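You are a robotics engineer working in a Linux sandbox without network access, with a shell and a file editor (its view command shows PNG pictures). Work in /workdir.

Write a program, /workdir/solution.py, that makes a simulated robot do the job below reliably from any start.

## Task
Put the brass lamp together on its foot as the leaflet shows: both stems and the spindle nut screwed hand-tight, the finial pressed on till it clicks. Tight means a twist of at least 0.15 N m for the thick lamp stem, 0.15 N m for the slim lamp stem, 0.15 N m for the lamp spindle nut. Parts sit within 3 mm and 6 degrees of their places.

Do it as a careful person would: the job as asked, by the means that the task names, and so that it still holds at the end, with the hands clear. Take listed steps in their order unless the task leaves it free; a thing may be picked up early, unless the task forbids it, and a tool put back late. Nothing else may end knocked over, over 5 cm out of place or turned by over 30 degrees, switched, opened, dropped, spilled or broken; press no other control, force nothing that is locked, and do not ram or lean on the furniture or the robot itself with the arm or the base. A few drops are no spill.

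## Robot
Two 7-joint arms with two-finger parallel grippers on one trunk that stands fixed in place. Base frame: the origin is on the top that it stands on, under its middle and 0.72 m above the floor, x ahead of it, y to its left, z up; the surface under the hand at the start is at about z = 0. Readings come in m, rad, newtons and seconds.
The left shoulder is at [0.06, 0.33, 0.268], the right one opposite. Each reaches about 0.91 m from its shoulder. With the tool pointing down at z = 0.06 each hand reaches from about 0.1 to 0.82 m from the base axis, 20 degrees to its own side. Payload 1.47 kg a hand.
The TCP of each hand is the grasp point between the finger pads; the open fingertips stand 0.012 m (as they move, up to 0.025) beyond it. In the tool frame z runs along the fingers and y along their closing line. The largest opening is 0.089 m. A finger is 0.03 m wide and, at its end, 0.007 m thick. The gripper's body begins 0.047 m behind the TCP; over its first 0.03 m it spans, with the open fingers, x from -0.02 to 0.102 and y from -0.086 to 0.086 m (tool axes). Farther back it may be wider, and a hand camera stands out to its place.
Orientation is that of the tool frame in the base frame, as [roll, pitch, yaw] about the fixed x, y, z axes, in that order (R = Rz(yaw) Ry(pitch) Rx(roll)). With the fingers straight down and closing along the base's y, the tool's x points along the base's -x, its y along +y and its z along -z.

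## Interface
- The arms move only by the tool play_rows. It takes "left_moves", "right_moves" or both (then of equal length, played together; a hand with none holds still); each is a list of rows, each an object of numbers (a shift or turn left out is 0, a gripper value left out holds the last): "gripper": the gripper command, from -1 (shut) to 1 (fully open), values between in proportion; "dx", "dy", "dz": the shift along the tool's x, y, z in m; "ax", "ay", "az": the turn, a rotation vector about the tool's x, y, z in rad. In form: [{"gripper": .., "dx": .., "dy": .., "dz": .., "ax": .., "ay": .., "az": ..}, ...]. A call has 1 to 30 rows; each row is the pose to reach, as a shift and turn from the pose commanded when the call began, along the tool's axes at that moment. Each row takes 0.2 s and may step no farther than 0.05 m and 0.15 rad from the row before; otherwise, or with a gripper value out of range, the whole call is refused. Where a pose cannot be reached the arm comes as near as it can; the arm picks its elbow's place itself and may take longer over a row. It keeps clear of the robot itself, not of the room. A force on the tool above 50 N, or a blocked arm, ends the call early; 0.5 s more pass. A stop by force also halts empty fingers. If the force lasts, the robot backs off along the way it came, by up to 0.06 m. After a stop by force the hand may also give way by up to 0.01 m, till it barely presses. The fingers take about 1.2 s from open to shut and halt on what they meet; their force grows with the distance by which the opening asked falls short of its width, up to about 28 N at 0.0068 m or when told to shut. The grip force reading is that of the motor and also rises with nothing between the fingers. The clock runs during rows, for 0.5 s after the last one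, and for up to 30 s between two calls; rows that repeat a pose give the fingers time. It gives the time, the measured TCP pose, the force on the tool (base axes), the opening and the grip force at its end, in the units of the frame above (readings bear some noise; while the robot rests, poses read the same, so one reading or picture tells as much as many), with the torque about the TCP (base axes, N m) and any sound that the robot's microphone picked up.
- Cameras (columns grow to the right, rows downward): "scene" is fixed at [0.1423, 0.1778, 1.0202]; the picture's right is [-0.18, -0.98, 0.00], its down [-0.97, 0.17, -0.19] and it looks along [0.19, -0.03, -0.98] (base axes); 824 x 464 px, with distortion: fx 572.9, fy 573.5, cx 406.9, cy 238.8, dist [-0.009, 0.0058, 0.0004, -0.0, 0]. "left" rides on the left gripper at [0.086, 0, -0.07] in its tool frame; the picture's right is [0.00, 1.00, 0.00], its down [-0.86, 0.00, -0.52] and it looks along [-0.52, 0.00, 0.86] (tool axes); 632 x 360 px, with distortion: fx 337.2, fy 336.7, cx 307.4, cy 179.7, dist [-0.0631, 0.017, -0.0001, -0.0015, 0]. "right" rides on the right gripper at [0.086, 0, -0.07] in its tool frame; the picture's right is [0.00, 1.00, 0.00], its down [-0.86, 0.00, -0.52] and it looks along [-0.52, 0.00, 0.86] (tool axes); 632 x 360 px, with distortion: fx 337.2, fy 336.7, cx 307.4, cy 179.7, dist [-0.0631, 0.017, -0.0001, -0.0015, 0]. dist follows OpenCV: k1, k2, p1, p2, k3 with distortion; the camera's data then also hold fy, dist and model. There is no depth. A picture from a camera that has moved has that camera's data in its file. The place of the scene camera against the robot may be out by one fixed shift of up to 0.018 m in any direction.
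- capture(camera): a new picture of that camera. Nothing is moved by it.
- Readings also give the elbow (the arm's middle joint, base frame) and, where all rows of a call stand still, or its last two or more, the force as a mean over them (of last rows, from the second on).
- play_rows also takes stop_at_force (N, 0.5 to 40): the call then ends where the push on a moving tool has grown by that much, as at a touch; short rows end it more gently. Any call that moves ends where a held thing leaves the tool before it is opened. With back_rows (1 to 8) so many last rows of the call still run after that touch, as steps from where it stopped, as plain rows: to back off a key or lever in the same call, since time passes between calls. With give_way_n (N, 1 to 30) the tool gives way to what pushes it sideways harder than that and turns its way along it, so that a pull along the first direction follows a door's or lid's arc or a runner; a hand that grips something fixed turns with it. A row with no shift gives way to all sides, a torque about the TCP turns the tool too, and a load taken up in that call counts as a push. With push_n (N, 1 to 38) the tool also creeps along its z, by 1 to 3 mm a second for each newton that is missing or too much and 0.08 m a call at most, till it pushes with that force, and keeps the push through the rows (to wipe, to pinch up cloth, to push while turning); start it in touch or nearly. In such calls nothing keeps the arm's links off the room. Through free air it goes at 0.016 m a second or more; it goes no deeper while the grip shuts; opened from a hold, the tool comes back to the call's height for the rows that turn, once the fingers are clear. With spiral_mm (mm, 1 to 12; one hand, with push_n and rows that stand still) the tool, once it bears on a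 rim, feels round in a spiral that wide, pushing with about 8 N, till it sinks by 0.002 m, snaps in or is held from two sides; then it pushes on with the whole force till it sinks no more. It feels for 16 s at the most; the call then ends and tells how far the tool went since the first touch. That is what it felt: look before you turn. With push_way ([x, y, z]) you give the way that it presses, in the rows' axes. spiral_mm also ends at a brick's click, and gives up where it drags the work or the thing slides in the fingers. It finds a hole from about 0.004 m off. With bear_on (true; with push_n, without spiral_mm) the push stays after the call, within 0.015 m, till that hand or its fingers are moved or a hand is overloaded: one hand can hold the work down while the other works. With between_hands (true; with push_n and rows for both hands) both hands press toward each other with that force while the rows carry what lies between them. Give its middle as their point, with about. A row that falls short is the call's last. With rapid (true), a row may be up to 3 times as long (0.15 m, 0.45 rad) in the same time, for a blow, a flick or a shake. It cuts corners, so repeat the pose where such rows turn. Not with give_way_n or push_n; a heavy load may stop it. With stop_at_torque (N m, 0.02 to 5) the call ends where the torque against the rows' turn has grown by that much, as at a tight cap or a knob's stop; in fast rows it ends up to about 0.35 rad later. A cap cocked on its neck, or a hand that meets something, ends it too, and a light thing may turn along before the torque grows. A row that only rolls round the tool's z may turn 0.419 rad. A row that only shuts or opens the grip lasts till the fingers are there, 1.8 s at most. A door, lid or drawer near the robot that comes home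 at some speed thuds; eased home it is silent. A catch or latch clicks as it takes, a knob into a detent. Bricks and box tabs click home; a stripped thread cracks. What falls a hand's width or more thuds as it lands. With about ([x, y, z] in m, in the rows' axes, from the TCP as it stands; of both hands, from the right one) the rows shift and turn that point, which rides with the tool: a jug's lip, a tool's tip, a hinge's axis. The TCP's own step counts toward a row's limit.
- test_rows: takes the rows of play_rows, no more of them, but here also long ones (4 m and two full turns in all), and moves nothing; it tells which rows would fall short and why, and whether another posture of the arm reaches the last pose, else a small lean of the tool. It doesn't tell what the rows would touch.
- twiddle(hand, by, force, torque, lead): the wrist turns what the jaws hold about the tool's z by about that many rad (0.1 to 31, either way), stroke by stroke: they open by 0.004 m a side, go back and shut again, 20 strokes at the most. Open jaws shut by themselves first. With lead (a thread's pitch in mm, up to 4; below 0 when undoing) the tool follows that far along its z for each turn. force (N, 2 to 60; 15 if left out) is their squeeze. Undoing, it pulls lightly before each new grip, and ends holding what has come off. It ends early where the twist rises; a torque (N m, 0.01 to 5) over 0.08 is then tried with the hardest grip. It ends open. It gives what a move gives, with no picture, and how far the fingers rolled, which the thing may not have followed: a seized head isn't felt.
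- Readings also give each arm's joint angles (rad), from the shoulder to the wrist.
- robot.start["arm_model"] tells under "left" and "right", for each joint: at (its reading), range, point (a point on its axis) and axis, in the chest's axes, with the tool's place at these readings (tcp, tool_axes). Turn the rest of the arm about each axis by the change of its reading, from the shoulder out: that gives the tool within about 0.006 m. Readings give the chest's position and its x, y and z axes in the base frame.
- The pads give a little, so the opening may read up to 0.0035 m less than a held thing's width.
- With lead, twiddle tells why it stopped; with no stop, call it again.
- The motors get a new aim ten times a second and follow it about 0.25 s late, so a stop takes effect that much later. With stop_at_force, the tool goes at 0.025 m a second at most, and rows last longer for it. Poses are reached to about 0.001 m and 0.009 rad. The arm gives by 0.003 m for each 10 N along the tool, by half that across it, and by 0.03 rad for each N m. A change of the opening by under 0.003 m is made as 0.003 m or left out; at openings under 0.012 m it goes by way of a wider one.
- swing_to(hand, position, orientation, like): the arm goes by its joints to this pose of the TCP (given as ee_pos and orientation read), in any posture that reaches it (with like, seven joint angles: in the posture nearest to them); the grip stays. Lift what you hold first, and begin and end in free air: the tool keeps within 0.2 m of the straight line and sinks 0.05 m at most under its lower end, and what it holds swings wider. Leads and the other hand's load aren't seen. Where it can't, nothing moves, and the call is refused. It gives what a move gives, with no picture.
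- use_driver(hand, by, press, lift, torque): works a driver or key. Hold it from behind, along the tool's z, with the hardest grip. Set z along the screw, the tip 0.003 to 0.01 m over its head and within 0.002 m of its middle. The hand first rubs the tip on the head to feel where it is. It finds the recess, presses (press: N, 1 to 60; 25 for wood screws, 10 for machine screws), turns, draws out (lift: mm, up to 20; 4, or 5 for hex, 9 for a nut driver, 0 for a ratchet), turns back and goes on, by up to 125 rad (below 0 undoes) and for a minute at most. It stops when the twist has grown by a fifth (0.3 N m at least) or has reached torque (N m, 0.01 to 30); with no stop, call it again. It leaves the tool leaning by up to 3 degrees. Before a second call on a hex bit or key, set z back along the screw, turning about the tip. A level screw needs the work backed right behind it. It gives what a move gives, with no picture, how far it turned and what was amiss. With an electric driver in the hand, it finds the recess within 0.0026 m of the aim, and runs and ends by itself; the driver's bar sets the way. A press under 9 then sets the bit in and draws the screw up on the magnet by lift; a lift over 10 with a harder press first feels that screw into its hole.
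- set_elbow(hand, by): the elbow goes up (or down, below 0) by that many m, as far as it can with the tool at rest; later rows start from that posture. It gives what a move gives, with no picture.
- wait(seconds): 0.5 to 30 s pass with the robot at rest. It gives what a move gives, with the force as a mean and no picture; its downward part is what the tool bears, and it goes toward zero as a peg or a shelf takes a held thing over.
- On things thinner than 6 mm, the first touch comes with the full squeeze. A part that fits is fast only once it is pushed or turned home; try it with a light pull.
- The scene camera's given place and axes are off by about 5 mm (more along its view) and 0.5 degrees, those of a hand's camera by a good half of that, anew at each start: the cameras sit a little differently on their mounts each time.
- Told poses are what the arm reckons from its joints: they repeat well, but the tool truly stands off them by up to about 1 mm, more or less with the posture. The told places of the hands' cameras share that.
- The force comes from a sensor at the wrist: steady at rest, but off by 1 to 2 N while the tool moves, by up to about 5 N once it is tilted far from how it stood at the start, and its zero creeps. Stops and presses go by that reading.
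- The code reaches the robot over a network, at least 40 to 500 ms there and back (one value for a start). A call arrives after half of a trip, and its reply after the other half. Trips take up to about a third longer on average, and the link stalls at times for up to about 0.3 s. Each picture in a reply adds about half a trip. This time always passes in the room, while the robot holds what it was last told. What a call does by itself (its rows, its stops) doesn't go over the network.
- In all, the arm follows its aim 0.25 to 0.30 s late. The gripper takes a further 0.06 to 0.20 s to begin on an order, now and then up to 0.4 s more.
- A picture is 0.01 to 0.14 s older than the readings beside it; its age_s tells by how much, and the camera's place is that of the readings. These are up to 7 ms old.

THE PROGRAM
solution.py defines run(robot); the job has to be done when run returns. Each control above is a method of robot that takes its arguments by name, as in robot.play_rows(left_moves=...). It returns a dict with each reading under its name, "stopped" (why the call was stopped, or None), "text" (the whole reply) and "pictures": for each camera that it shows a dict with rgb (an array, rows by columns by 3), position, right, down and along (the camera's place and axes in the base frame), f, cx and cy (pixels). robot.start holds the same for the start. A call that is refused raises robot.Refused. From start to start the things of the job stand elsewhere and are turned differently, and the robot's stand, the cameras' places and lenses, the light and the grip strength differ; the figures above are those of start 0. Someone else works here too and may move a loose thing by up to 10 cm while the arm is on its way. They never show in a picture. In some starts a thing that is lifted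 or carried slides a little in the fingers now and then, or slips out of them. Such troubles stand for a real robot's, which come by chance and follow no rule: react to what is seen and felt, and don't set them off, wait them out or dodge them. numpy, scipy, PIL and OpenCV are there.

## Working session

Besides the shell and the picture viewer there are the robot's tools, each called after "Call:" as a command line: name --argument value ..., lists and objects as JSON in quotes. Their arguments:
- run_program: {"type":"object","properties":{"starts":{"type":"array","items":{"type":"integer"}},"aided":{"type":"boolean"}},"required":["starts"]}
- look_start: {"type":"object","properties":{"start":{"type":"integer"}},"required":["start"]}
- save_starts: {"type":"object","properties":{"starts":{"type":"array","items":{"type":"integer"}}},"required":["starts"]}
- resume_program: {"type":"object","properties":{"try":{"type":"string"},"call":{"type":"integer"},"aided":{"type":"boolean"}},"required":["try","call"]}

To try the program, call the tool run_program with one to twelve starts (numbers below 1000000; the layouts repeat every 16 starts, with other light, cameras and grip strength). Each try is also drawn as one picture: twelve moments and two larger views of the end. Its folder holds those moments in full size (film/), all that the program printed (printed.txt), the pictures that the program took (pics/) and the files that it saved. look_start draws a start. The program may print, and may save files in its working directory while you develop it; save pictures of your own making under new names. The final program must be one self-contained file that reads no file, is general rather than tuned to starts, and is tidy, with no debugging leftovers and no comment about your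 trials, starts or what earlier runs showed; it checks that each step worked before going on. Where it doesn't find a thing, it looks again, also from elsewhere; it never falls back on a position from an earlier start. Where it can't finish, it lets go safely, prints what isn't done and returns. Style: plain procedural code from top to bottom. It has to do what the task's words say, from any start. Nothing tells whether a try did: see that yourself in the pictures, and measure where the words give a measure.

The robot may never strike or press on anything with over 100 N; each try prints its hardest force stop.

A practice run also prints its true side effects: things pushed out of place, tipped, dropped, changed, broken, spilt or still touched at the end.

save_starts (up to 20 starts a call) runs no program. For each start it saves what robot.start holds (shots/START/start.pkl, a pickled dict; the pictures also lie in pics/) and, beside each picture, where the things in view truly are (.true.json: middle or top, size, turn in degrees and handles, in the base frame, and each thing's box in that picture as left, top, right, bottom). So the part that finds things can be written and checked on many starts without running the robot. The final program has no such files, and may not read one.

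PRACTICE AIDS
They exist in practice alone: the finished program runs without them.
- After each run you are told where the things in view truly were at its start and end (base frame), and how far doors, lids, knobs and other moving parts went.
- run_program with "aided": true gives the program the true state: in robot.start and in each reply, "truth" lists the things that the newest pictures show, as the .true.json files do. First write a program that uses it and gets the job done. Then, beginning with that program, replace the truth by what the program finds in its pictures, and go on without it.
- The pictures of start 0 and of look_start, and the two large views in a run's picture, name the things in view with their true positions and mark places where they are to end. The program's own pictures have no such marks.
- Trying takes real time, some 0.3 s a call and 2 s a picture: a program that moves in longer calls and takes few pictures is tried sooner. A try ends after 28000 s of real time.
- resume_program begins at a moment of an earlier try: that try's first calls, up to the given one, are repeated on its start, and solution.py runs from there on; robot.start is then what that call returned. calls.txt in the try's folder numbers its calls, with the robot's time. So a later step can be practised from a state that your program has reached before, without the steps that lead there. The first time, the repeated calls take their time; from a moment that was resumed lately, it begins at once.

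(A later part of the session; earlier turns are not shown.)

View /workdir/pics/scenes0.png

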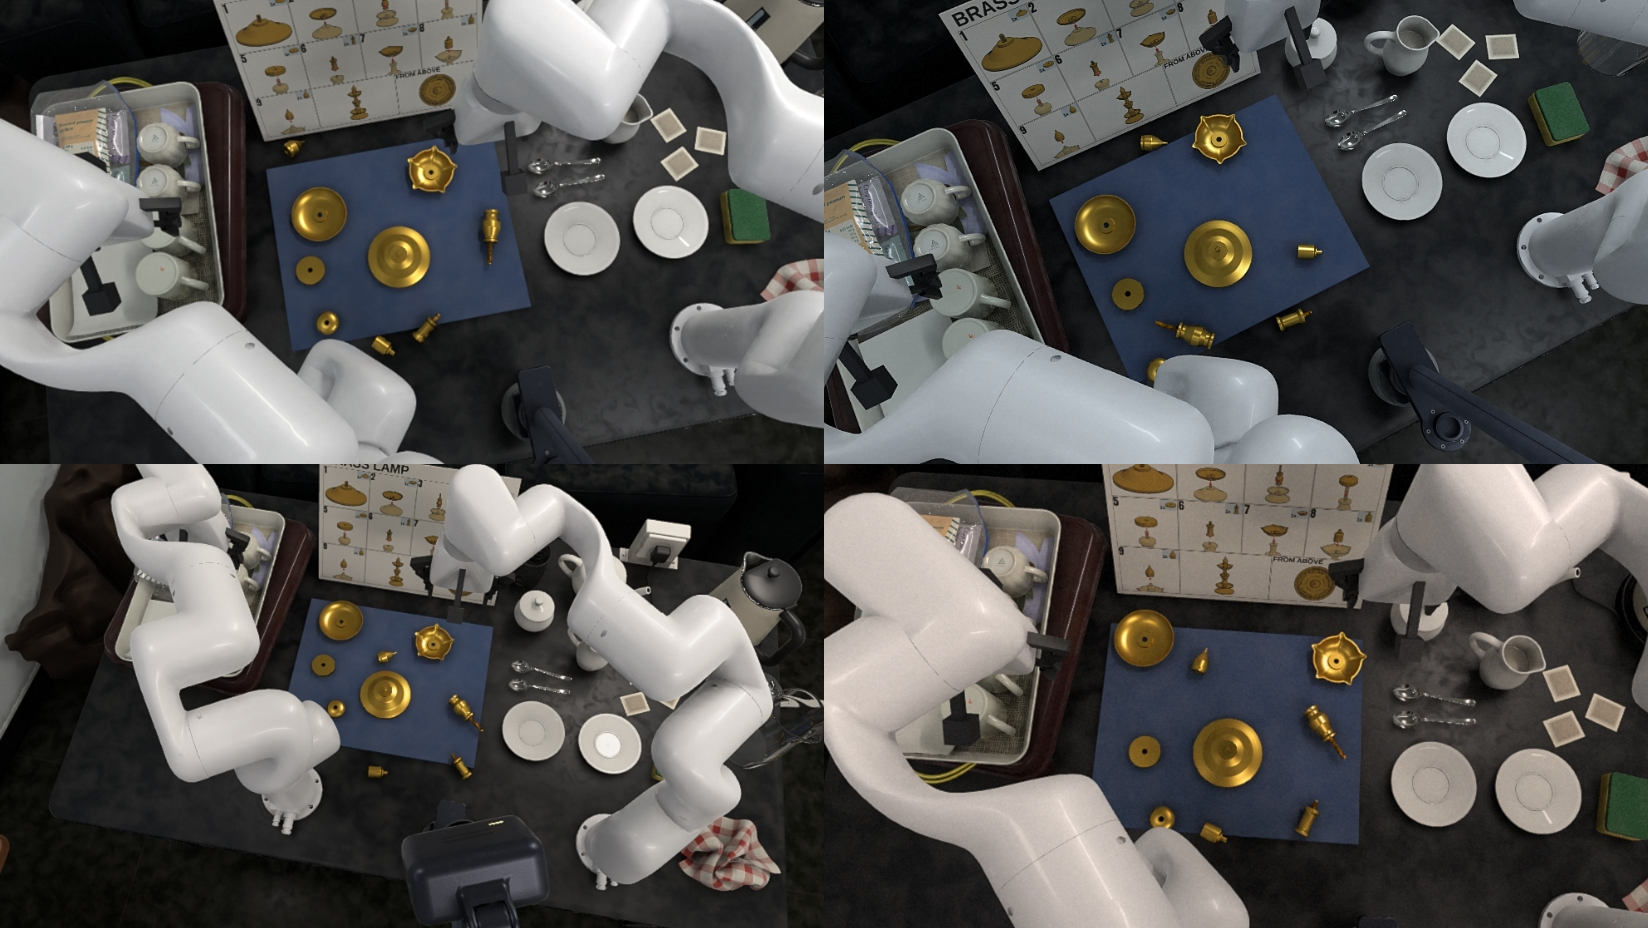

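View /workdir/pics/scenes1.png

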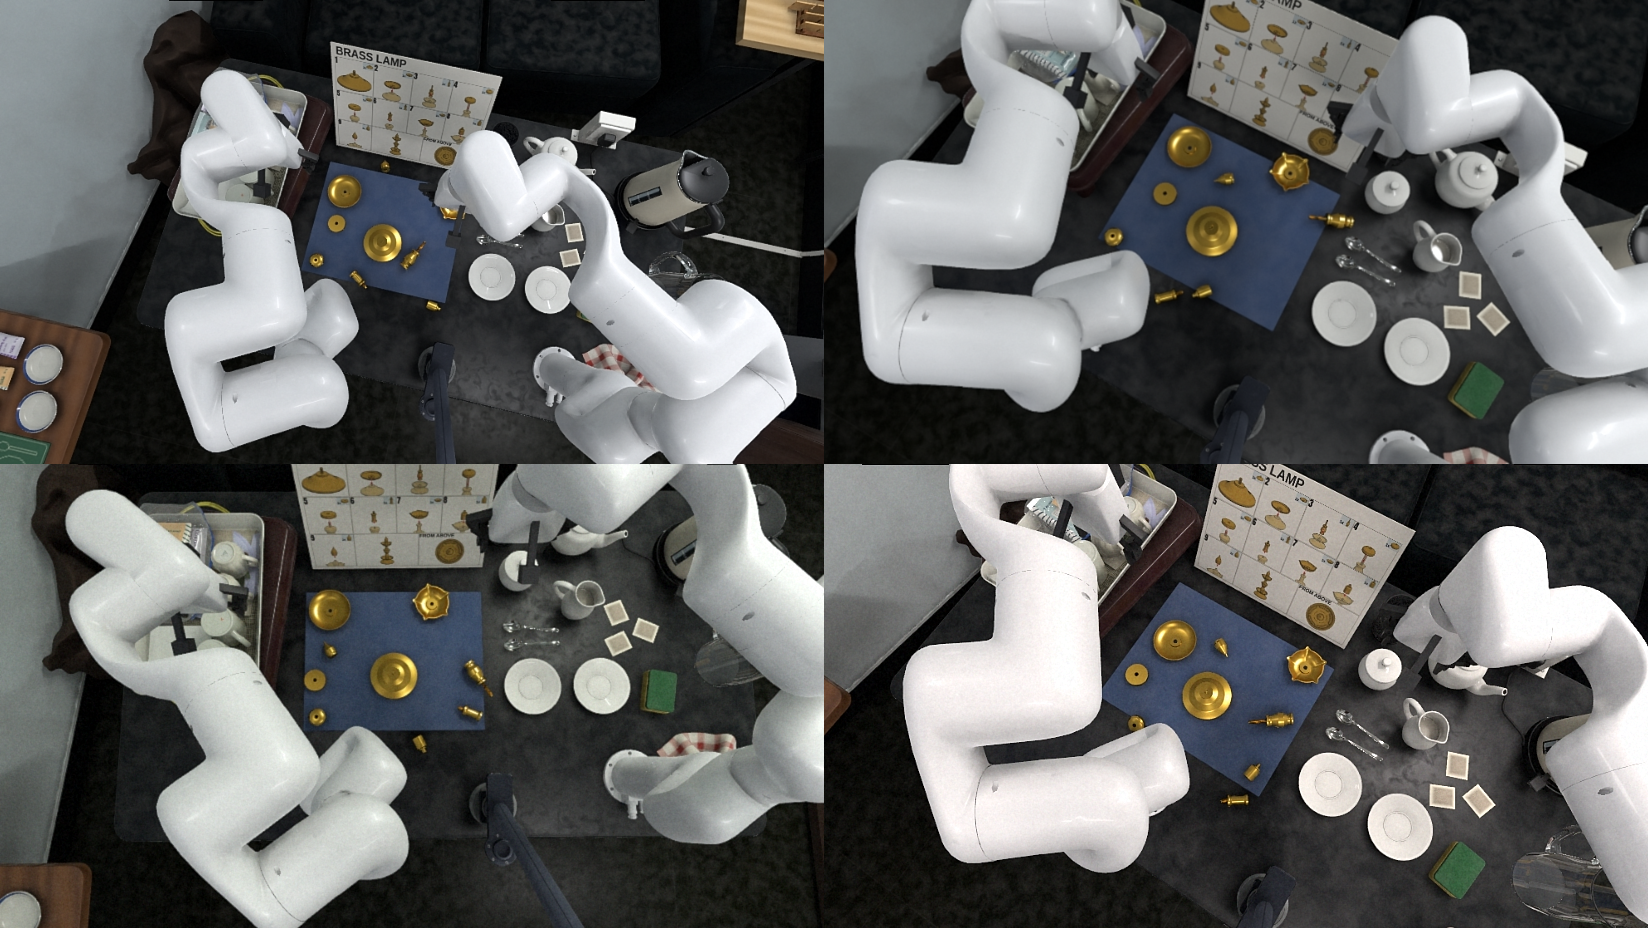

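View /workdir/pics/scenes2.png

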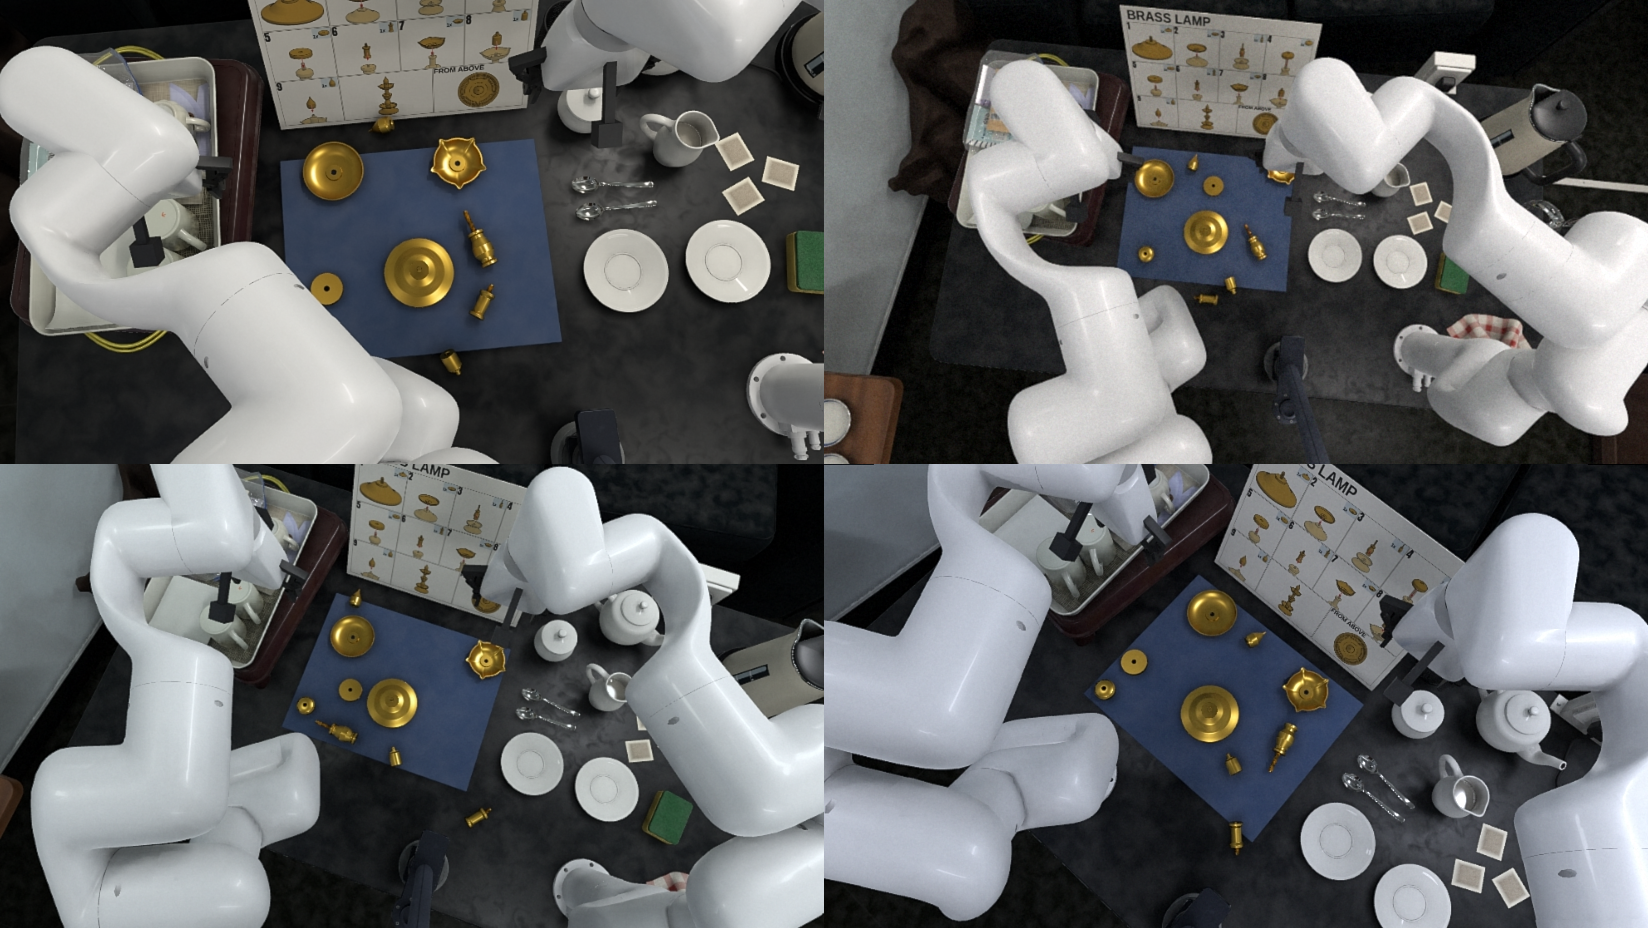

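View /workdir/pics/scenes3.png

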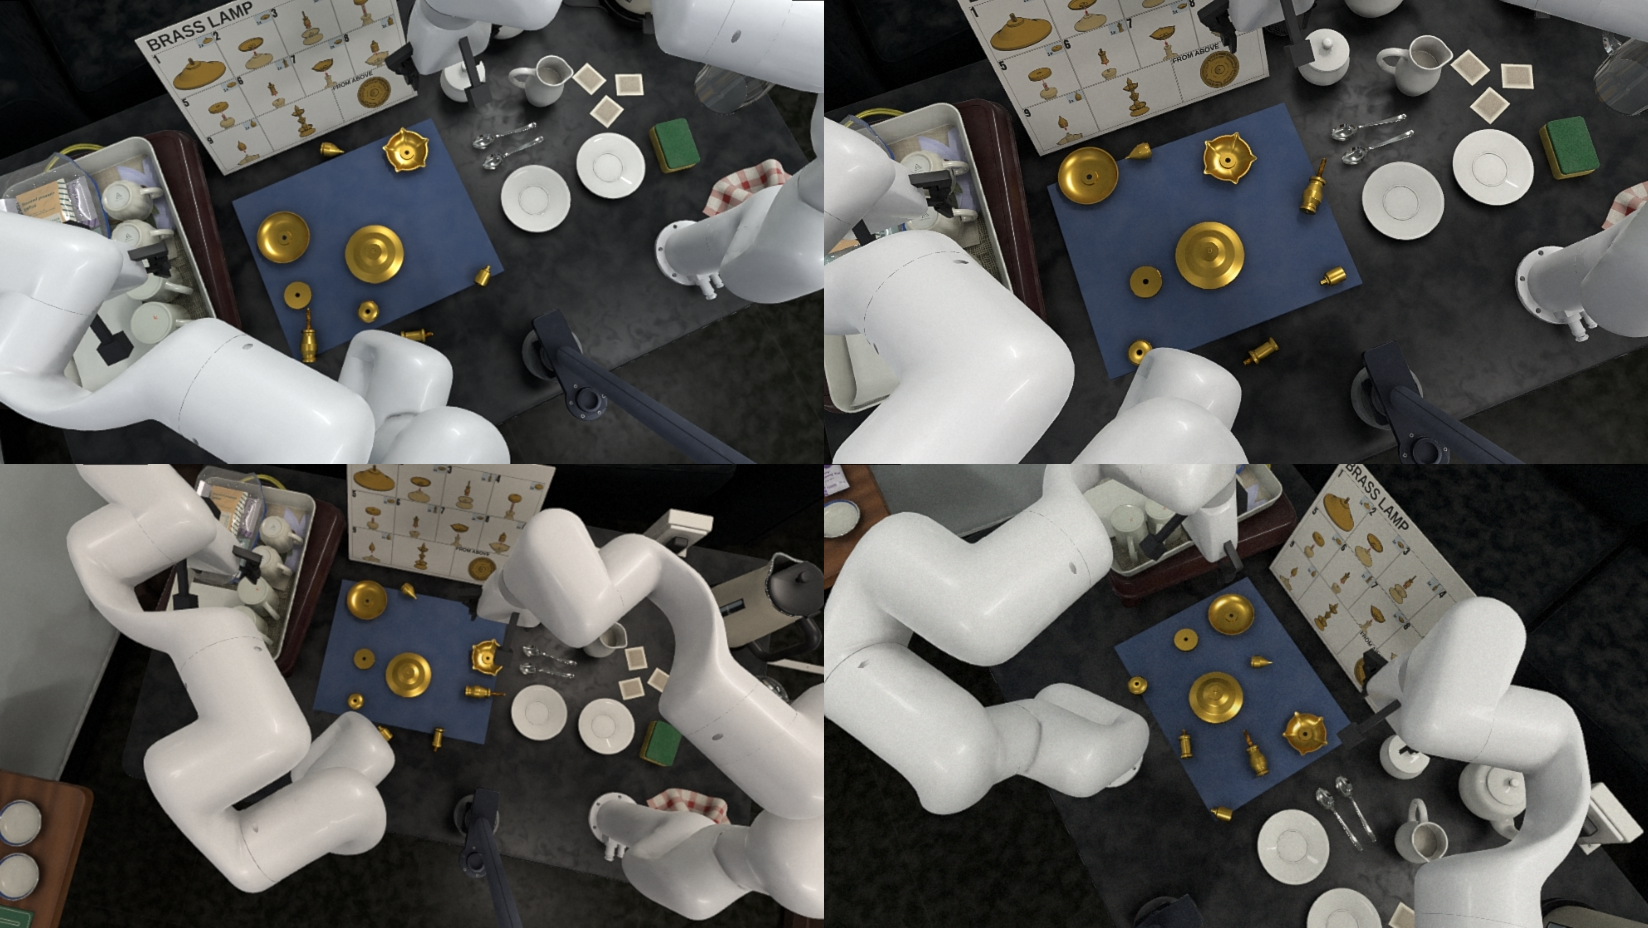

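```bash
cd /workdir; python3 -c "
import json,pickle
for i in range(16):
    T={}
    for c in ['scene','left','right']:
        for t in json.load(open(f'shots/{i}/pics/000_{c}.true.json'))['things']:
            T[t['name']]=t
    s=pickle.load(open(f'shots/{i}/start.pkl','rb'))
    print('---',i,s['left_ee_pos'],s['right_ee_pos'],s['chest position'],s['pictures']['scene']['position'],s['pictures']['scene']['f'],s['pictures']['left']['f'],s['pictures']['right']['f'])
    for n,t in sorted(T.items()):
        if 'lamp' in n or 'bowl' in n: print('   %-22s'%n,t['centre'],t['size'],t['yaw'],t['tilt'],t['foot_top_z'])
    if i<2: print([n for n in T])
"
```

```text
--- 0 [0.3357, 0.4883, 0.3588] [0.3898, 0.0341, 0.3182] [0.0001, 0.0001, 0.2679] [0.1423 0.1778 1.0202] 572.9 337.2 337.2
   flat lamp collar       [0.307, 0.335, 0.014] [0.052, 0.049, 0.01] -90.0 0 [0.009, 0.019]
   lamp drip dish         [0.405, 0.303, 0.016] [0.099, 0.099, 0.014] -167.0 0 [0.009, 0.023]
   lamp spindle nut       [0.15, 0.228, 0.012] [0.025, 0.025, 0.04] 136.0 90 [-0.005, 0.03]
   pointed lamp finial    [0.546, 0.328, 0.01] [0.027, 0.027, 0.044] 56.0 115 [-0.017, 0.037]
   round lamp bead        [0.209, 0.319, 0.019] [0.04, 0.038, 0.02] -56.0 0 [0.009, 0.029]
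   slim lamp stem         [0.171, 0.146, 0.019] [0.026, 0.026, 0.057] 81.0 76 [-0.003, 0.041]
   spouted oil bowl       [0.449, 0.091, 0.018] [0.091, 0.088, 0.018] 143.0 0 [0.009, 0.027]
   thick lamp stem        [0.305, 0.008, 0.025] [0.033, 0.033, 0.096] 76.0 90 [0.005, 0.045]
['lamp drip dish', 'round lamp bead', 'flat lamp collar', 'spouted oil bowl', 'thick lamp stem', 'slim lamp stem', 'lamp spindle nut', 'pointed lamp finial', 'mug', 'tea cup', 'paper napkin', 'serving tray']
--- 1 [0.3517, 0.5354, 0.3604] [0.4619, 0.024, 0.3205] [0.0001, -0.0, 0.2678] [0.1271 0.2407 1.0285] 627.1 337.2 337.2
   flat lamp collar       [0.307, 0.335, 0.014] [0.052, 0.049, 0.01] -90.0 0 [0.009, 0.019]
   lamp drip dish         [0.426, 0.32, 0.016] [0.099, 0.099, 0.014] -90.0 0 [0.009, 0.023]
   lamp spindle nut       [0.237, 0.041, 0.022] [0.025, 0.025, 0.04] -122.0 90 [0.009, 0.034]
   pointed lamp finial    [0.521, 0.188, 0.014] [0.027, 0.027, 0.044] -115.0 90 [0.0, 0.027]
   round lamp bead        [0.174, 0.341, 0.019] [0.04, 0.038, 0.02] -13.0 0 [0.009, 0.029]
   slim lamp stem         [0.153, 0.112, 0.013] [0.026, 0.026, 0.057] 84.0 90 [0.0, 0.026]
   spouted oil bowl       [0.474, 0.089, 0.018] [0.091, 0.088, 0.018] -113.0 0 [0.009, 0.027]
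   sugar bowl lid         [0.55, -0.125, 0.076] [0.078, 0.078, 0.036] -90.0 0 [0.058, 0.094]
   thick lamp stem        [0.212, 0.28, 0.025] [0.033, 0.033, 0.096] 46.0 90 [0.009, 0.042]
['lamp drip dish', 'round lamp bead', 'flat lamp collar', 'spouted oil bowl', 'thick lamp stem', 'slim lamp stem', 'lamp spindle nut', 'pointed lamp finial', 'mug', 'tea cup', 'paper napkin', 'serving tray', 'sugar bowl lid', 'mixture packet']
--- 2 [0.394, 0.5053, 0.3317] [0.3877, 0.0557, 0.3522] [-0.0002, -0.0, 0.268] [-0.1866  0.0628  1.3111] 627.1 337.2 337.2
   flat lamp collar       [0.346, 0.324, 0.014] [0.052, 0.049, 0.01] -35.0 0 [0.009, 0.019]
   lamp drip dish         [0.46, 0.306, 0.016] [0.099, 0.099, 0.014] 10.0 0 [0.009, 0.023]
   lamp spindle nut       [0.127, 0.158, 0.013] [0.025, 0.025, 0.04] -84.0 90 [0.0, 0.025]
   pointed lamp finial    [0.392, 0.186, 0.022] [0.027, 0.027, 0.044] -149.0 90 [0.006, 0.039]
   round lamp bead        [0.249, 0.275, 0.019] [0.04, 0.038, 0.02] -109.0 0 [0.009, 0.029]
   slim lamp stem         [0.171, -0.008, 0.019] [0.026, 0.026, 0.057] 176.0 76 [-0.004, 0.041]
   spouted oil bowl       [0.437, 0.092, 0.018] [0.091, 0.088, 0.018] -127.0 0 [0.009, 0.027]
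   thick lamp stem        [0.283, -0.009, 0.025] [0.033, 0.033, 0.096] 140.0 90 [0.005, 0.045]
--- 3 [0.3307, 0.4656, 0.3607] [0.4614, 0.0333, 0.2973] [-0.0001, -0.0, 0.2679] [0.1319 0.1991 1.0108] 627.1 337.2 337.2
   flat lamp collar       [0.294, 0.358, 0.014] [0.052, 0.049, 0.01] -153.0 0 [0.009, 0.019]
   lamp drip dish         [0.484, 0.377, 0.016] [0.099, 0.099, 0.014] 10.0 0 [0.009, 0.023]
   lamp spindle nut       [0.172, 0.235, 0.022] [0.025, 0.025, 0.04] -105.0 90 [0.009, 0.034]
   pointed lamp finial    [0.452, 0.278, 0.023] [0.027, 0.027, 0.044] -15.0 90 [0.009, 0.036]
   round lamp bead        [0.189, 0.32, 0.019] [0.04, 0.038, 0.02] 28.0 0 [0.009, 0.029]
   slim lamp stem         [0.208, 0.091, 0.022] [0.026, 0.026, 0.057] 135.0 90 [0.009, 0.035]
   spouted oil bowl       [0.469, 0.051, 0.018] [0.091, 0.088, 0.018] 10.0 0 [0.009, 0.027]
   sugar bowl             [0.55, -0.075, 0.033] [0.089, 0.089, 0.065] -90.0 0 [0.0, 0.065]
   sugar bowl lid         [0.55, -0.075, 0.076] [0.078, 0.078, 0.036] -90.0 0 [0.058, 0.094]
   thick lamp stem        [0.342, 0.068, 0.025] [0.033, 0.033, 0.096] -143.0 90 [0.009, 0.042]
--- 4 [0.4036, 0.4466, 0.2749] [0.3869, 0.0611, 0.2895] [0.0001, 0.0001, 0.268] [0.1689 0.1249 1.0012] 341.9 337.2 337.2
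   flat lamp collar       [0.328, 0.37, 0.014] [0.052, 0.049, 0.01] 101.0 0 [0.009, 0.019]
   lamp drip dish         [0.427, 0.37, 0.016] [0.099, 0.099, 0.014] -90.0 0 [0.009, 0.023]
   lamp spindle nut       [0.156, 0.04, 0.012] [0.025, 0.025, 0.04] 170.0 90 [-0.003, 0.027]
   pointed lamp finial    [0.538, 0.274, 0.01] [0.027, 0.027, 0.044] -12.0 115 [-0.014, 0.034]
   round lamp bead        [0.21, 0.399, 0.019] [0.04, 0.038, 0.02] 66.0 0 [0.009, 0.029]
   slim lamp stem         [0.181, 0.263, 0.022] [0.026, 0.026, 0.057] 63.0 90 [0.009, 0.035]
   spouted oil bowl       [0.458, 0.046, 0.018] [0.091, 0.088, 0.018] 102.0 0 [0.009, 0.027]
   sugar bowl lid         [0.55, -0.075, 0.076] [0.078, 0.078, 0.036] -90.0 0 [0.058, 0.094]
   thick lamp stem        [0.288, 0.127, 0.025] [0.033, 0.033, 0.096] -28.0 90 [0.009, 0.042]
--- 5 [0.4017, 0.4398, 0.3021] [0.506, 0.0254, 0.2631] [0.0001, -0.0001, 0.2682] [0.1067 0.0657 0.9917] 457.8 337.2 337.2
   flat lamp collar       [0.328, 0.357, 0.014] [0.052, 0.049, 0.01] 144.0 0 [0.009, 0.019]
   lamp drip dish         [0.45, 0.362, 0.016] [0.099, 0.099, 0.014] 47.0 0 [0.009, 0.023]
   lamp spindle nut       [0.174, 0.18, 0.021] [0.025, 0.025, 0.04] 60.0 93 [0.005, 0.037]
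   pointed lamp finial    [0.416, 0.257, 0.022] [0.027, 0.027, 0.044] -144.0 90 [0.006, 0.039]
   round lamp bead        [0.19, 0.406, 0.019] [0.04, 0.038, 0.02] 112.0 0 [0.009, 0.029]
   slim lamp stem         [0.137, 0.237, 0.013] [0.026, 0.026, 0.057] -138.0 90 [-0.006, 0.031]
   spouted oil bowl       [0.502, 0.128, 0.018] [0.091, 0.088, 0.018] -7.0 0 [0.009, 0.027]
   sugar bowl             [0.55, -0.075, 0.033] [0.089, 0.089, 0.065] -90.0 0 [0.0, 0.065]
   sugar bowl lid         [0.55, -0.075, 0.076] [0.078, 0.078, 0.036] -90.0 0 [0.058, 0.094]
   thick lamp stem        [0.444, 0.008, 0.022] [0.033, 0.033, 0.096] -6.0 80 [-0.007, 0.05]
--- 6 [0.3657, 0.5262, 0.3224] [0.462, 0.0216, 0.358] [0.0, -0.0001, 0.2681] [0.1236 0.2087 1.028 ] 433.3 337.2 337.2
   flat lamp collar       [0.292, 0.412, 0.014] [0.052, 0.049, 0.01] 0.0 0 [0.009, 0.019]
   lamp drip dish         [0.463, 0.379, 0.016] [0.099, 0.099, 0.014] -170.0 0 [0.009, 0.023]
   lamp spindle nut       [0.138, 0.162, 0.013] [0.025, 0.025, 0.04] -153.0 90 [0.0, 0.025]
   pointed lamp finial    [0.367, 0.38, 0.023] [0.027, 0.027, 0.044] 35.0 90 [0.009, 0.036]
   round lamp bead        [0.204, 0.405, 0.019] [0.04, 0.038, 0.02] -123.0 0 [0.009, 0.029]
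   slim lamp stem         [0.214, 0.049, 0.022] [0.026, 0.026, 0.057] -143.0 90 [0.009, 0.035]
   spouted oil bowl       [0.481, 0.128, 0.018] [0.091, 0.088, 0.018] 30.0 0 [0.009, 0.027]
   thick lamp stem        [0.29, 0.022, 0.025] [0.033, 0.033, 0.096] -147.0 90 [0.009, 0.042]
--- 7 [0.3643, 0.527, 0.3603] [0.4938, 0.0172, 0.2837] [0.0, 0.0001, 0.2681] [0.0838 0.1277 0.9817] 445.0 337.2 337.2
   flat lamp collar       [0.259, 0.488, 0.014] [0.052, 0.049, 0.01] -151.0 0 [0.009, 0.019]
   lamp drip dish         [0.374, 0.459, 0.016] [0.099, 0.099, 0.014] -153.0 0 [0.009, 0.023]
   lamp spindle nut       [0.212, 0.148, 0.022] [0.025, 0.025, 0.04] 4.0 90 [0.009, 0.034]
   pointed lamp finial    [0.413, 0.352, 0.023] [0.027, 0.027, 0.044] -160.0 90 [0.009, 0.036]
   round lamp bead        [0.164, 0.422, 0.016] [0.04, 0.038, 0.02] 103.0 37 [-0.006, 0.038]
   slim lamp stem         [0.138, 0.151, 0.013] [0.026, 0.026, 0.057] -56.0 90 [0.0, 0.026]
   spouted oil bowl       [0.481, 0.171, 0.018] [0.091, 0.088, 0.018] 115.0 0 [0.009, 0.027]
   sugar bowl             [0.55, 0.025, 0.033] [0.089, 0.089, 0.065] -90.0 0 [0.0, 0.065]
   sugar bowl lid         [0.55, 0.025, 0.076] [0.078, 0.078, 0.036] -90.0 0 [0.058, 0.094]
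   thick lamp stem        [0.325, 0.173, 0.025] [0.033, 0.033, 0.096] 128.0 90 [0.009, 0.042]
--- 8 [0.3888, 0.5095, 0.3003] [0.4622, 0.0314, 0.328] [0.0001, 0.0, 0.268] [0.1649 0.2484 1.0158] 627.1 337.2 337.2
   flat lamp collar       [0.289, 0.374, 0.014] [0.052, 0.049, 0.01] 158.0 0 [0.009, 0.019]
   lamp drip dish         [0.482, 0.35, 0.016] [0.099, 0.099, 0.014] -123.0 0 [0.009, 0.023]
   lamp spindle nut       [0.154, 0.186, 0.014] [0.025, 0.025, 0.04] 176.0 116 [-0.009, 0.036]
   pointed lamp finial    [0.555, 0.268, 0.01] [0.027, 0.027, 0.044] -51.0 115 [-0.014, 0.034]
   slim lamp stem         [0.247, 0.127, 0.022] [0.026, 0.026, 0.057] 67.0 90 [0.009, 0.035]
   spouted oil bowl       [0.481, 0.141, 0.018] [0.091, 0.088, 0.018] 51.0 0 [0.009, 0.027]
   sugar bowl lid         [0.55, -0.075, 0.076] [0.078, 0.078, 0.036] -90.0 0 [0.058, 0.094]
   thick lamp stem        [0.348, 0.127, 0.025] [0.033, 0.033, 0.096] 25.0 90 [0.009, 0.042]
--- 9 [0.3427, 0.3929, 0.3501] [0.3851, 0.0696, 0.3402] [-0.0001, -0.0001, 0.268] [0.1632 0.165  1.0234] 403.5 337.2 337.2
   flat lamp collar       [0.423, 0.218, 0.014] [0.052, 0.049, 0.01] 81.0 0 [0.009, 0.019]
   lamp drip dish         [0.426, 0.37, 0.016] [0.099, 0.099, 0.014] -90.0 0 [0.009, 0.023]
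   lamp foot              [0.302, 0.225, 0.034] [0.112, 0.112, 0.049] -90.0 0 [0.009, 0.058]
   lamp spindle nut       [0.173, 0.147, 0.022] [0.025, 0.025, 0.04] -155.0 90 [0.009, 0.034]
   pointed lamp finial    [0.48, 0.274, 0.023] [0.027, 0.027, 0.044] -11.0 90 [0.009, 0.036]
   round lamp bead        [0.232, 0.368, 0.019] [0.04, 0.038, 0.02] 2.0 0 [0.009, 0.029]
   slim lamp stem         [0.136, 0.208, 0.013] [0.026, 0.026, 0.057] -92.0 90 [0.0, 0.026]
   spouted oil bowl       [0.485, 0.047, 0.018] [0.091, 0.088, 0.018] -140.0 0 [0.009, 0.027]
   sugar bowl lid         [0.55, -0.075, 0.076] [0.078, 0.078, 0.036] -90.0 0 [0.058, 0.094]
   thick lamp stem        [0.289, 0.102, 0.025] [0.033, 0.033, 0.096] 33.0 90 [0.009, 0.042]
--- 10 [0.3584, 0.3962, 0.3405] [0.4624, 0.0206, 0.3079] [0.0, 0.0, 0.2679] [0.106  0.0802 0.996 ] 456.4 337.2 337.2
   flat lamp collar       [0.299, 0.273, 0.014] [0.052, 0.049, 0.01] -96.0 0 [0.009, 0.019]
   lamp drip dish         [0.419, 0.312, 0.016] [0.099, 0.099, 0.014] 73.0 0 [0.009, 0.023]
   lamp leaflet           [0.665, 0.175, 0.133] [0.42, 0.193, 0.265] -90.0 0 [0.0, 0.265]
   lamp spindle nut       [0.192, 0.129, 0.022] [0.025, 0.025, 0.04] 39.0 90 [0.009, 0.034]
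   pointed lamp finial    [0.51, 0.336, 0.023] [0.027, 0.027, 0.044] 4.0 90 [0.009, 0.036]
   round lamp bead        [0.233, 0.353, 0.019] [0.04, 0.038, 0.02] -164.0 0 [0.009, 0.029]
   slim lamp stem         [0.132, -0.08, 0.013] [0.026, 0.026, 0.057] 49.0 91 [-0.003, 0.029]
   spouted oil bowl       [0.463, 0.002, 0.018] [0.091, 0.088, 0.018] -15.0 0 [0.009, 0.027]
   sugar bowl             [0.55, -0.125, 0.033] [0.089, 0.089, 0.065] -90.0 0 [0.0, 0.065]
   sugar bowl lid         [0.55, -0.125, 0.076] [0.078, 0.078, 0.036] -90.0 0 [0.058, 0.094]
   thick lamp stem        [0.203, 0.269, 0.025] [0.033, 0.033, 0.096] 85.0 90 [0.009, 0.042]
--- 11 [0.3771, 0.4278, 0.3212] [0.5003, 0.0069, 0.308] [-0.0003, 0.0, 0.268] [0.1682 0.0579 0.9435] 504.4 337.2 337.2
   flat lamp collar       [0.283, 0.406, 0.014] [0.052, 0.049, 0.01] -172.0 0 [0.009, 0.019]
   lamp drip dish         [0.46, 0.357, 0.016] [0.099, 0.099, 0.014] -154.0 0 [0.009, 0.023]
   lamp spindle nut       [0.256, 0.13, 0.022] [0.025, 0.025, 0.04] 157.0 90 [0.008, 0.035]
   pointed lamp finial    [0.478, 0.255, 0.022] [0.027, 0.027, 0.044] -107.0 90 [0.006, 0.039]
   round lamp bead        [0.205, 0.409, 0.019] [0.04, 0.038, 0.02] 67.0 0 [0.009, 0.029]
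   slim lamp stem         [0.159, 0.036, 0.016] [0.026, 0.026, 0.057] 143.0 103 [-0.009, 0.04]
   spouted oil bowl       [0.456, 0.107, 0.018] [0.091, 0.088, 0.018] -4.0 0 [0.009, 0.027]
   sugar bowl             [0.55, -0.075, 0.033] [0.089, 0.089, 0.065] -90.0 0 [0.0, 0.065]
   sugar bowl lid         [0.55, -0.075, 0.076] [0.078, 0.078, 0.036] -90.0 0 [0.058, 0.094]
   thick lamp stem        [0.336, 0.079, 0.025] [0.033, 0.033, 0.096] 104.0 90 [0.005, 0.045]
--- 12 [0.3483, 0.5377, 0.3291] [0.4623, 0.0305, 0.3208] [-0.0001, -0.0, 0.2681] [0.1456 0.2349 1.0258] 535.3 337.2 337.2
   flat lamp collar       [0.288, 0.388, 0.014] [0.052, 0.049, 0.01] -90.0 0 [0.009, 0.019]
   lamp drip dish         [0.401, 0.37, 0.016] [0.099, 0.099, 0.014] -20.0 0 [0.009, 0.023]
   lamp spindle nut       [0.18, 0.052, 0.022] [0.025, 0.025, 0.04] -52.0 90 [0.009, 0.034]
   pointed lamp finial    [0.526, 0.218, 0.014] [0.027, 0.027, 0.044] -123.0 90 [0.0, 0.027]
   round lamp bead        [0.206, 0.279, 0.019] [0.04, 0.038, 0.02] -164.0 0 [0.009, 0.029]
   slim lamp stem         [0.128, 0.214, 0.013] [0.026, 0.026, 0.057] 73.0 90 [0.0, 0.026]
   spouted oil bowl       [0.464, 0.089, 0.018] [0.091, 0.088, 0.018] 149.0 0 [0.009, 0.027]
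   sugar bowl lid         [0.55, -0.075, 0.076] [0.078, 0.078, 0.036] -90.0 0 [0.058, 0.094]
   thick lamp stem        [0.211, 0.395, 0.025] [0.033, 0.033, 0.096] -21.0 90 [0.009, 0.042]
--- 13 [0.4195, 0.5147, 0.2776] [0.4941, 0.0179, 0.2973] [-0.0001, -0.0, 0.268] [0.0907 0.2233 0.998 ] 627.1 337.2 337.2
   flat lamp collar       [0.297, 0.286, 0.014] [0.052, 0.049, 0.01] 52.0 0 [0.009, 0.019]
   lamp drip dish         [0.5, 0.317, 0.016] [0.099, 0.099, 0.014] 89.0 0 [0.009, 0.023]
   lamp spindle nut       [0.197, 0.007, 0.022] [0.025, 0.025, 0.04] 145.0 90 [0.009, 0.034]
   pointed lamp finial    [0.506, 0.228, 0.023] [0.027, 0.027, 0.044] 128.0 90 [0.009, 0.036]
   round lamp bead        [0.194, 0.33, 0.019] [0.04, 0.038, 0.02] -118.0 0 [0.009, 0.029]
   slim lamp stem         [0.127, 0.157, 0.013] [0.026, 0.026, 0.057] 12.0 90 [-0.006, 0.031]
   spouted oil bowl       [0.443, 0.094, 0.018] [0.091, 0.088, 0.018] -166.0 0 [0.009, 0.027]
   thick lamp stem        [0.348, -0.029, 0.025] [0.033, 0.033, 0.096] -35.0 90 [0.009, 0.042]
--- 14 [0.3594, 0.5479, 0.3608] [0.3846, 0.0735, 0.317] [-0.0002, -0.0, 0.2679] [0.1292 0.1769 1.0208] 415.7 337.2 337.2
   flat lamp collar       [0.319, 0.34, 0.014] [0.052, 0.049, 0.01] -85.0 0 [0.009, 0.019]
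   lamp drip dish         [0.466, 0.364, 0.016] [0.099, 0.099, 0.014] 25.0 0 [0.009, 0.023]
   lamp spindle nut       [0.15, 0.255, 0.013] [0.025, 0.025, 0.04] 53.0 90 [0.0, 0.025]
   pointed lamp finial    [0.506, 0.262, 0.023] [0.027, 0.027, 0.044] -136.0 90 [0.009, 0.036]
   round lamp bead        [0.212, 0.338, 0.019] [0.04, 0.038, 0.02] 134.0 0 [0.009, 0.029]
   slim lamp stem         [0.161, 0.124, 0.016] [0.026, 0.026, 0.057] -179.0 104 [-0.004, 0.036]
   spouted oil bowl       [0.384, 0.045, 0.018] [0.091, 0.088, 0.018] 155.0 0 [0.009, 0.027]
   sugar bowl lid         [0.55, -0.075, 0.076] [0.078, 0.078, 0.036] -90.0 0 [0.058, 0.094]
   thick lamp stem        [0.294, 0.033, 0.025] [0.033, 0.033, 0.096] -88.0 90 [0.009, 0.042]
--- 15 [0.3759, 0.4526, 0.2982] [0.4556, 0.0828, 0.2979] [0.0, -0.0001, 0.2681] [0.1515 0.0296 0.955 ] 482.5 337.2 337.2
   flat lamp collar       [0.313, 0.47, 0.014] [0.052, 0.049, 0.01] -100.0 0 [0.009, 0.019]
   lamp drip dish         [0.427, 0.47, 0.016] [0.099, 0.099, 0.014] -90.0 0 [0.009, 0.023]
   lamp foot              [0.302, 0.325, 0.034] [0.112, 0.112, 0.049] -90.0 0 [0.009, 0.058]
   lamp spindle nut       [0.19, 0.118, 0.022] [0.025, 0.025, 0.04] 43.0 90 [0.006, 0.038]
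   pointed lamp finial    [0.423, 0.34, 0.022] [0.027, 0.027, 0.044] -124.0 90 [0.006, 0.039]
   round lamp bead        [0.175, 0.43, 0.019] [0.04, 0.038, 0.02] -35.0 0 [0.009, 0.029]
   slim lamp stem         [0.199, 0.27, 0.022] [0.026, 0.026, 0.057] 157.0 90 [0.006, 0.038]
   spouted oil bowl       [0.42, 0.165, 0.018] [0.091, 0.088, 0.018] 101.0 0 [0.009, 0.027]
   sugar bowl             [0.55, 0.025, 0.033] [0.089, 0.089, 0.065] -90.0 0 [0.0, 0.065]
   sugar bowl lid         [0.55, 0.025, 0.076] [0.078, 0.078, 0.036] -90.0 0 [0.058, 0.094]
   thick lamp stem        [0.306, 0.184, 0.025] [0.033, 0.033, 0.096] 171.0 90 [0.005, 0.045]
```

```bash
mkdir -p /workdir/dev && cd /workdir && cat > dev/lib0.py <<'EOF'
import numpy as np, cv2, pickle
from scipy.spatial.transform import Rotation as Rot
S = {}
def note(r):
    S['last'] = r
    return r
def pose(h):
    r = S['last']
    return np.array(r[h+'_ee_pos']), Rot.from_euler('xyz', r[h+'_orientation']).as_matrix()
def rz(a): return Rot.from_rotvec([0,0,a]).as_matrix()
def ry(a): return Rot.from_rotvec([0,a,0]).as_matrix()
def rx(a): return Rot.from_rotvec([a,0,0]).as_matrix()
DOWN = np.diag([-1.,1,-1])
def row(p0,R0,p,R,g=None):
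    d = R0.T@(p-p0); a = Rot.from_matrix(R0.T@R).as_rotvec()
    o = dict(dx=d[0],dy=d[1],dz=d[2],ax=a[0],ay=a[1],az=a[2])
    if g is not None: o['gripper']=g
    return {k:float(v) for k,v in o.items()}
def move(robot,h,p,R=None,g=None,step=0.04,turn=0.13,**kw):
    p=np.array(p,float)
    while True:
        p0,R0=pose(h)
        if R is None: R=R0
        rv=Rot.from_matrix(R0.T@R).as_rotvec()
        n=max(1,int(np.ceil(max(np.linalg.norm(p-p0)/step,np.linalg.norm(rv)/turn))))
        rows=[row(p0,R0,p0+(p-p0)*i/n,R0@Rot.from_rotvec(rv*i/n).as_matrix(),g) for i in range(1,min(n,30)+1)]
        r=note(robot.play_rows(**{h+'_moves':rows},**kw))
        if n<=30 or r['stopped']: break
    p1,R1=pose(h)
    print(h,'move',np.round(p,4),'err',np.round((p1-p)*1000,1),np.round(Rot.from_matrix(R1@R.T).as_rotvec(),4),r['stopped'],'pics',list(r.get('pictures',{})),'q',r[h+'_joint angles'])
    return r
def look_pose(target,dist,yaw,elev):
    # camera looks at target; elev = angle below horizontal
    R=rz(yaw)@ry(-(np.radians(59)-elev))@DOWN
    along=R@np.array([-0.517,0,0.856])
    cam=np.array(target)-dist*along
    return cam-R@np.array([0.086,0,-0.07]),R
def truth(r,name):
    for t in r.get('truth',[]):
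        if name in t['name']: return t
EOF
cat dev/lib0.py > solution.py; cat >> solution.py <<'EOF'
def run(robot):
    note(robot.start)
    print(robot.start.keys())
    print([m for m in dir(robot) if not m.startswith('_')])
    for tgt,d in [([0.63,0.225,0.135],0.33),([0.65,0.13,0.19],0.2),([0.65,0.31,0.19],0.2),([0.61,0.31,0.09],0.2),([0.61,0.13,0.09],0.2)]:
        p,R=look_pose(tgt,d,0,np.radians(30))
        if tgt[1]>0.2 and d<0.3: 
            pass
        r=move(robot,'right',p,R)
        print(r['text'])
        r=robot.capture(camera='right')
        print(r.keys(), r['text'])
EOF
```

```text
(no output)
```

Call:
run_program --starts '[0]' --aided true

```text
start 0: the program ran to its end; ended at 11 s after 10 calls; force stops 0; side effects: none; picture: runs/002_start0/film.png
truly, at the start (base frame, m): lamp drip dish middle [0.405, 0.303, 0.016], turned -167.0 degrees; round lamp bead middle [0.209, 0.319, 0.019], turned -56.0 degrees; flat lamp collar middle [0.307, 0.335, 0.014], turned -90.0 degrees; spouted oil bowl middle [0.449, 0.091, 0.018], turned 143.0 degrees; thick lamp stem middle [0.305, 0.008, 0.025], turned 76.0 degrees; slim lamp stem middle [0.171, 0.146, 0.019], turned 81.0 degrees; lamp spindle nut middle [0.15, 0.228, 0.012], turned 136.0 degrees; pointed lamp finial middle [0.546, 0.328, 0.01], turned 56.0 degrees; mug middle [0.314, 0.532, 0.124], turned -114.0 degrees; mug middle [0.383, 0.525, 0.124], turned -128.0 degrees; tea cup middle [0.473, 0.531, 0.116], turned -97.0 degrees; paper napkin middle [0.325, 0.649, 0.092], its own corners [[0.257, 0.716, 0.117], [0.254, 0.581, 0.114], [0.404, 0.581, 0.088], [0.404, 0.717, 0.088]], 100% lying open; serving tray middle [0.45, 0.6, 0.1], turned -90.0 degrees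; paper napkin middle [0.326, 0.649, 0.089], its own corners [[0.256, 0.716, 0.113], [0.254, 0.581, 0.111], [0.404, 0.581, 0.086], [0.404, 0.717, 0.086]], 100% lying open; paper napkin middle [0.325, 0.649, 0.088], its own corners [[0.256, 0.717, 0.112], [0.254, 0.581, 0.109], [0.404, 0.582, 0.085], [0.404, 0.718, 0.085]], 97% lying open; tea cup middle [0.547, 0.523, 0.116], turned -92.0 degrees
truly, at the end (base frame, m): lamp drip dish middle [0.405, 0.303, 0.016], turned -167.0 degrees; round lamp bead middle [0.209, 0.319, 0.019], turned -56.0 degrees; flat lamp collar middle [0.307, 0.335, 0.014], turned -90.0 degrees; spouted oil bowl middle [0.449, 0.091, 0.018], turned 143.0 degrees; thick lamp stem middle [0.305, 0.008, 0.025], turned 76.0 degrees; slim lamp stem middle [0.171, 0.146, 0.019], turned 81.0 degrees; lamp spindle nut middle [0.15, 0.228, 0.012], turned 136.0 degrees; pointed lamp finial middle [0.546, 0.328, 0.01], turned 56.0 degrees; lamp leaflet middle [0.665, 0.175, 0.133], turned -90.0 degrees; mug middle [0.314, 0.532, 0.124], turned -114.0 degrees; mug middle [0.383, 0.525, 0.124], turned -128.0 degrees; blue polishing board middle [0.342, 0.175, 0.005], turned -90.0 degrees; sugar bowl lid middle [0.55, -0.125, 0.076], turned -90.0 degrees; tea cup middle [0.473, 0.531, 0.116], turned -97.0 degrees; mesh napkin holder middle [0.67, -0.1, 0.049], turned -90.0 degrees; lamp foot middle [0.302, 0.175, 0.034], turned -90.0 degrees
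 as far as the arm can: row 3 (row 3: the arm is stretched; short by 0.008 m and 0.0 rad)
right joints allow a turn about the tool's z of: [5.411, -0.873]
chest position: [0.0001, 0.0001, 0.2679]
chest axes: [[1.0, 0.0001, 0.0], [-0.0001, 1.0, 0.0], [0.0, 0.0, 1.0]]
dict_keys(['stopped', 'text', 'taken', 'truth', 'pictures']) taken
right move [0.5457 0.31   0.1701] err [ 32.4 -67.8  82.7] [ 0.0049 -0.0039 -0.0009] None pics [] q [0.953, 1.107, -0.002, 0.412, -0.417, 1.33, -2.147]
time_s: 8.4
left_ee_pos: [0.3355, 0.4885, 0.3588]
left_orientation: [-3.141, 0.0, 3.14]
left_contact_force: [0.0, 0.0, 0.1]
left_wrist_torque: [0.0, -0.01, 0.0]
left_gripper_width: 0.0887
left_grasp_force: 0.0
left_joint angles: [-0.911, -0.562, 0.276, 2.157, 0.147, 1.531, 2.457]
left_elbow: [0.0021, 0.2321, 0.543]
right_ee_pos: [0.5781, 0.2422, 0.2528]
right_orientation: [3.136, 0.51, 3.138]
right_contact_force: [-0.1, 0.2, 0.0]
right_wrist_torque: [-0.03, -0.01, -0.02]
right_gripper_width: 0.0887
right_grasp_force: 0.0
right_joint angles: [0.953, 1.107, -0.002, 0.412, -0.417, 1.33, -2.147]
right_elbow: [0.226, -0.097, 0.352]
right hand out of reach, approached as far as the arm can: row 1 (row 1: the arm is stretched; short by 0.012 m and 0.0 rad)
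right joints allow a turn about the tool's z of: [5.236, -0.873]
chest position: [0.0001, 0.0001, 0.2679]
chest axes: [[1.0, 0.0, 0.0], [0.0, 1.0, 0.0], [0.0, 0.0, 1.0]]
dict_keys(['stopped', 'text', 'taken', 'truth', 'pictures']) taken
right move [0.5457 0.13   0.1701] err [ 1.2 -0.2  1. ] [-0.0014  0.0011  0.0028] None pics [] q [0.824, 0.517, 0.024, 1.63, -0.59, 0.733, -1.908]
time_s: 11.1
left_ee_pos: [0.3355, 0.4885, 0.3588]
left_orientation: [-3.141, 0.0, 3.14]
left_contact_force: [0.1, 0.1, 0.2]
left_wrist_torque: [-0.02, 0.01, 0.01]
left_gripper_width: 0.0887
left_grasp_force: 0.1
left_joint angles: [-0.911, -0.562, 0.276, 2.157, 0.147, 1.531, 2.457]
left_elbow: [0.0021, 0.2321, 0.543]
right_ee_pos: [0.5469, 0.1298, 0.1711]
right_orientation: [-3.14, 0.505, -3.138]
right_contact_force: [-0.1, -0.1, 0.1]
right_wrist_torque: [0.01, 0.0, 0.0]
right_gripper_width: 0.0887
right_grasp_force: 0.0
right_joint angles: [0.824, 0.517, 0.024, 1.63, -0.59, 0.733, -1.908]
right_elbow: [0.1882, -0.1889, 0.497]
right joints allow a turn about the tool's z of: [5.76, -1.222]
chest position: [0.0001, 0.0001, 0.2679]
chest axes: [[1.0, 0.0, 0.0], [0.0, 1.0, 0.0], [0.0, 0.0, 1.0]]
dict_keys(['stopped', 'text', 'taken', 'truth', 'pictures']) taken
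```

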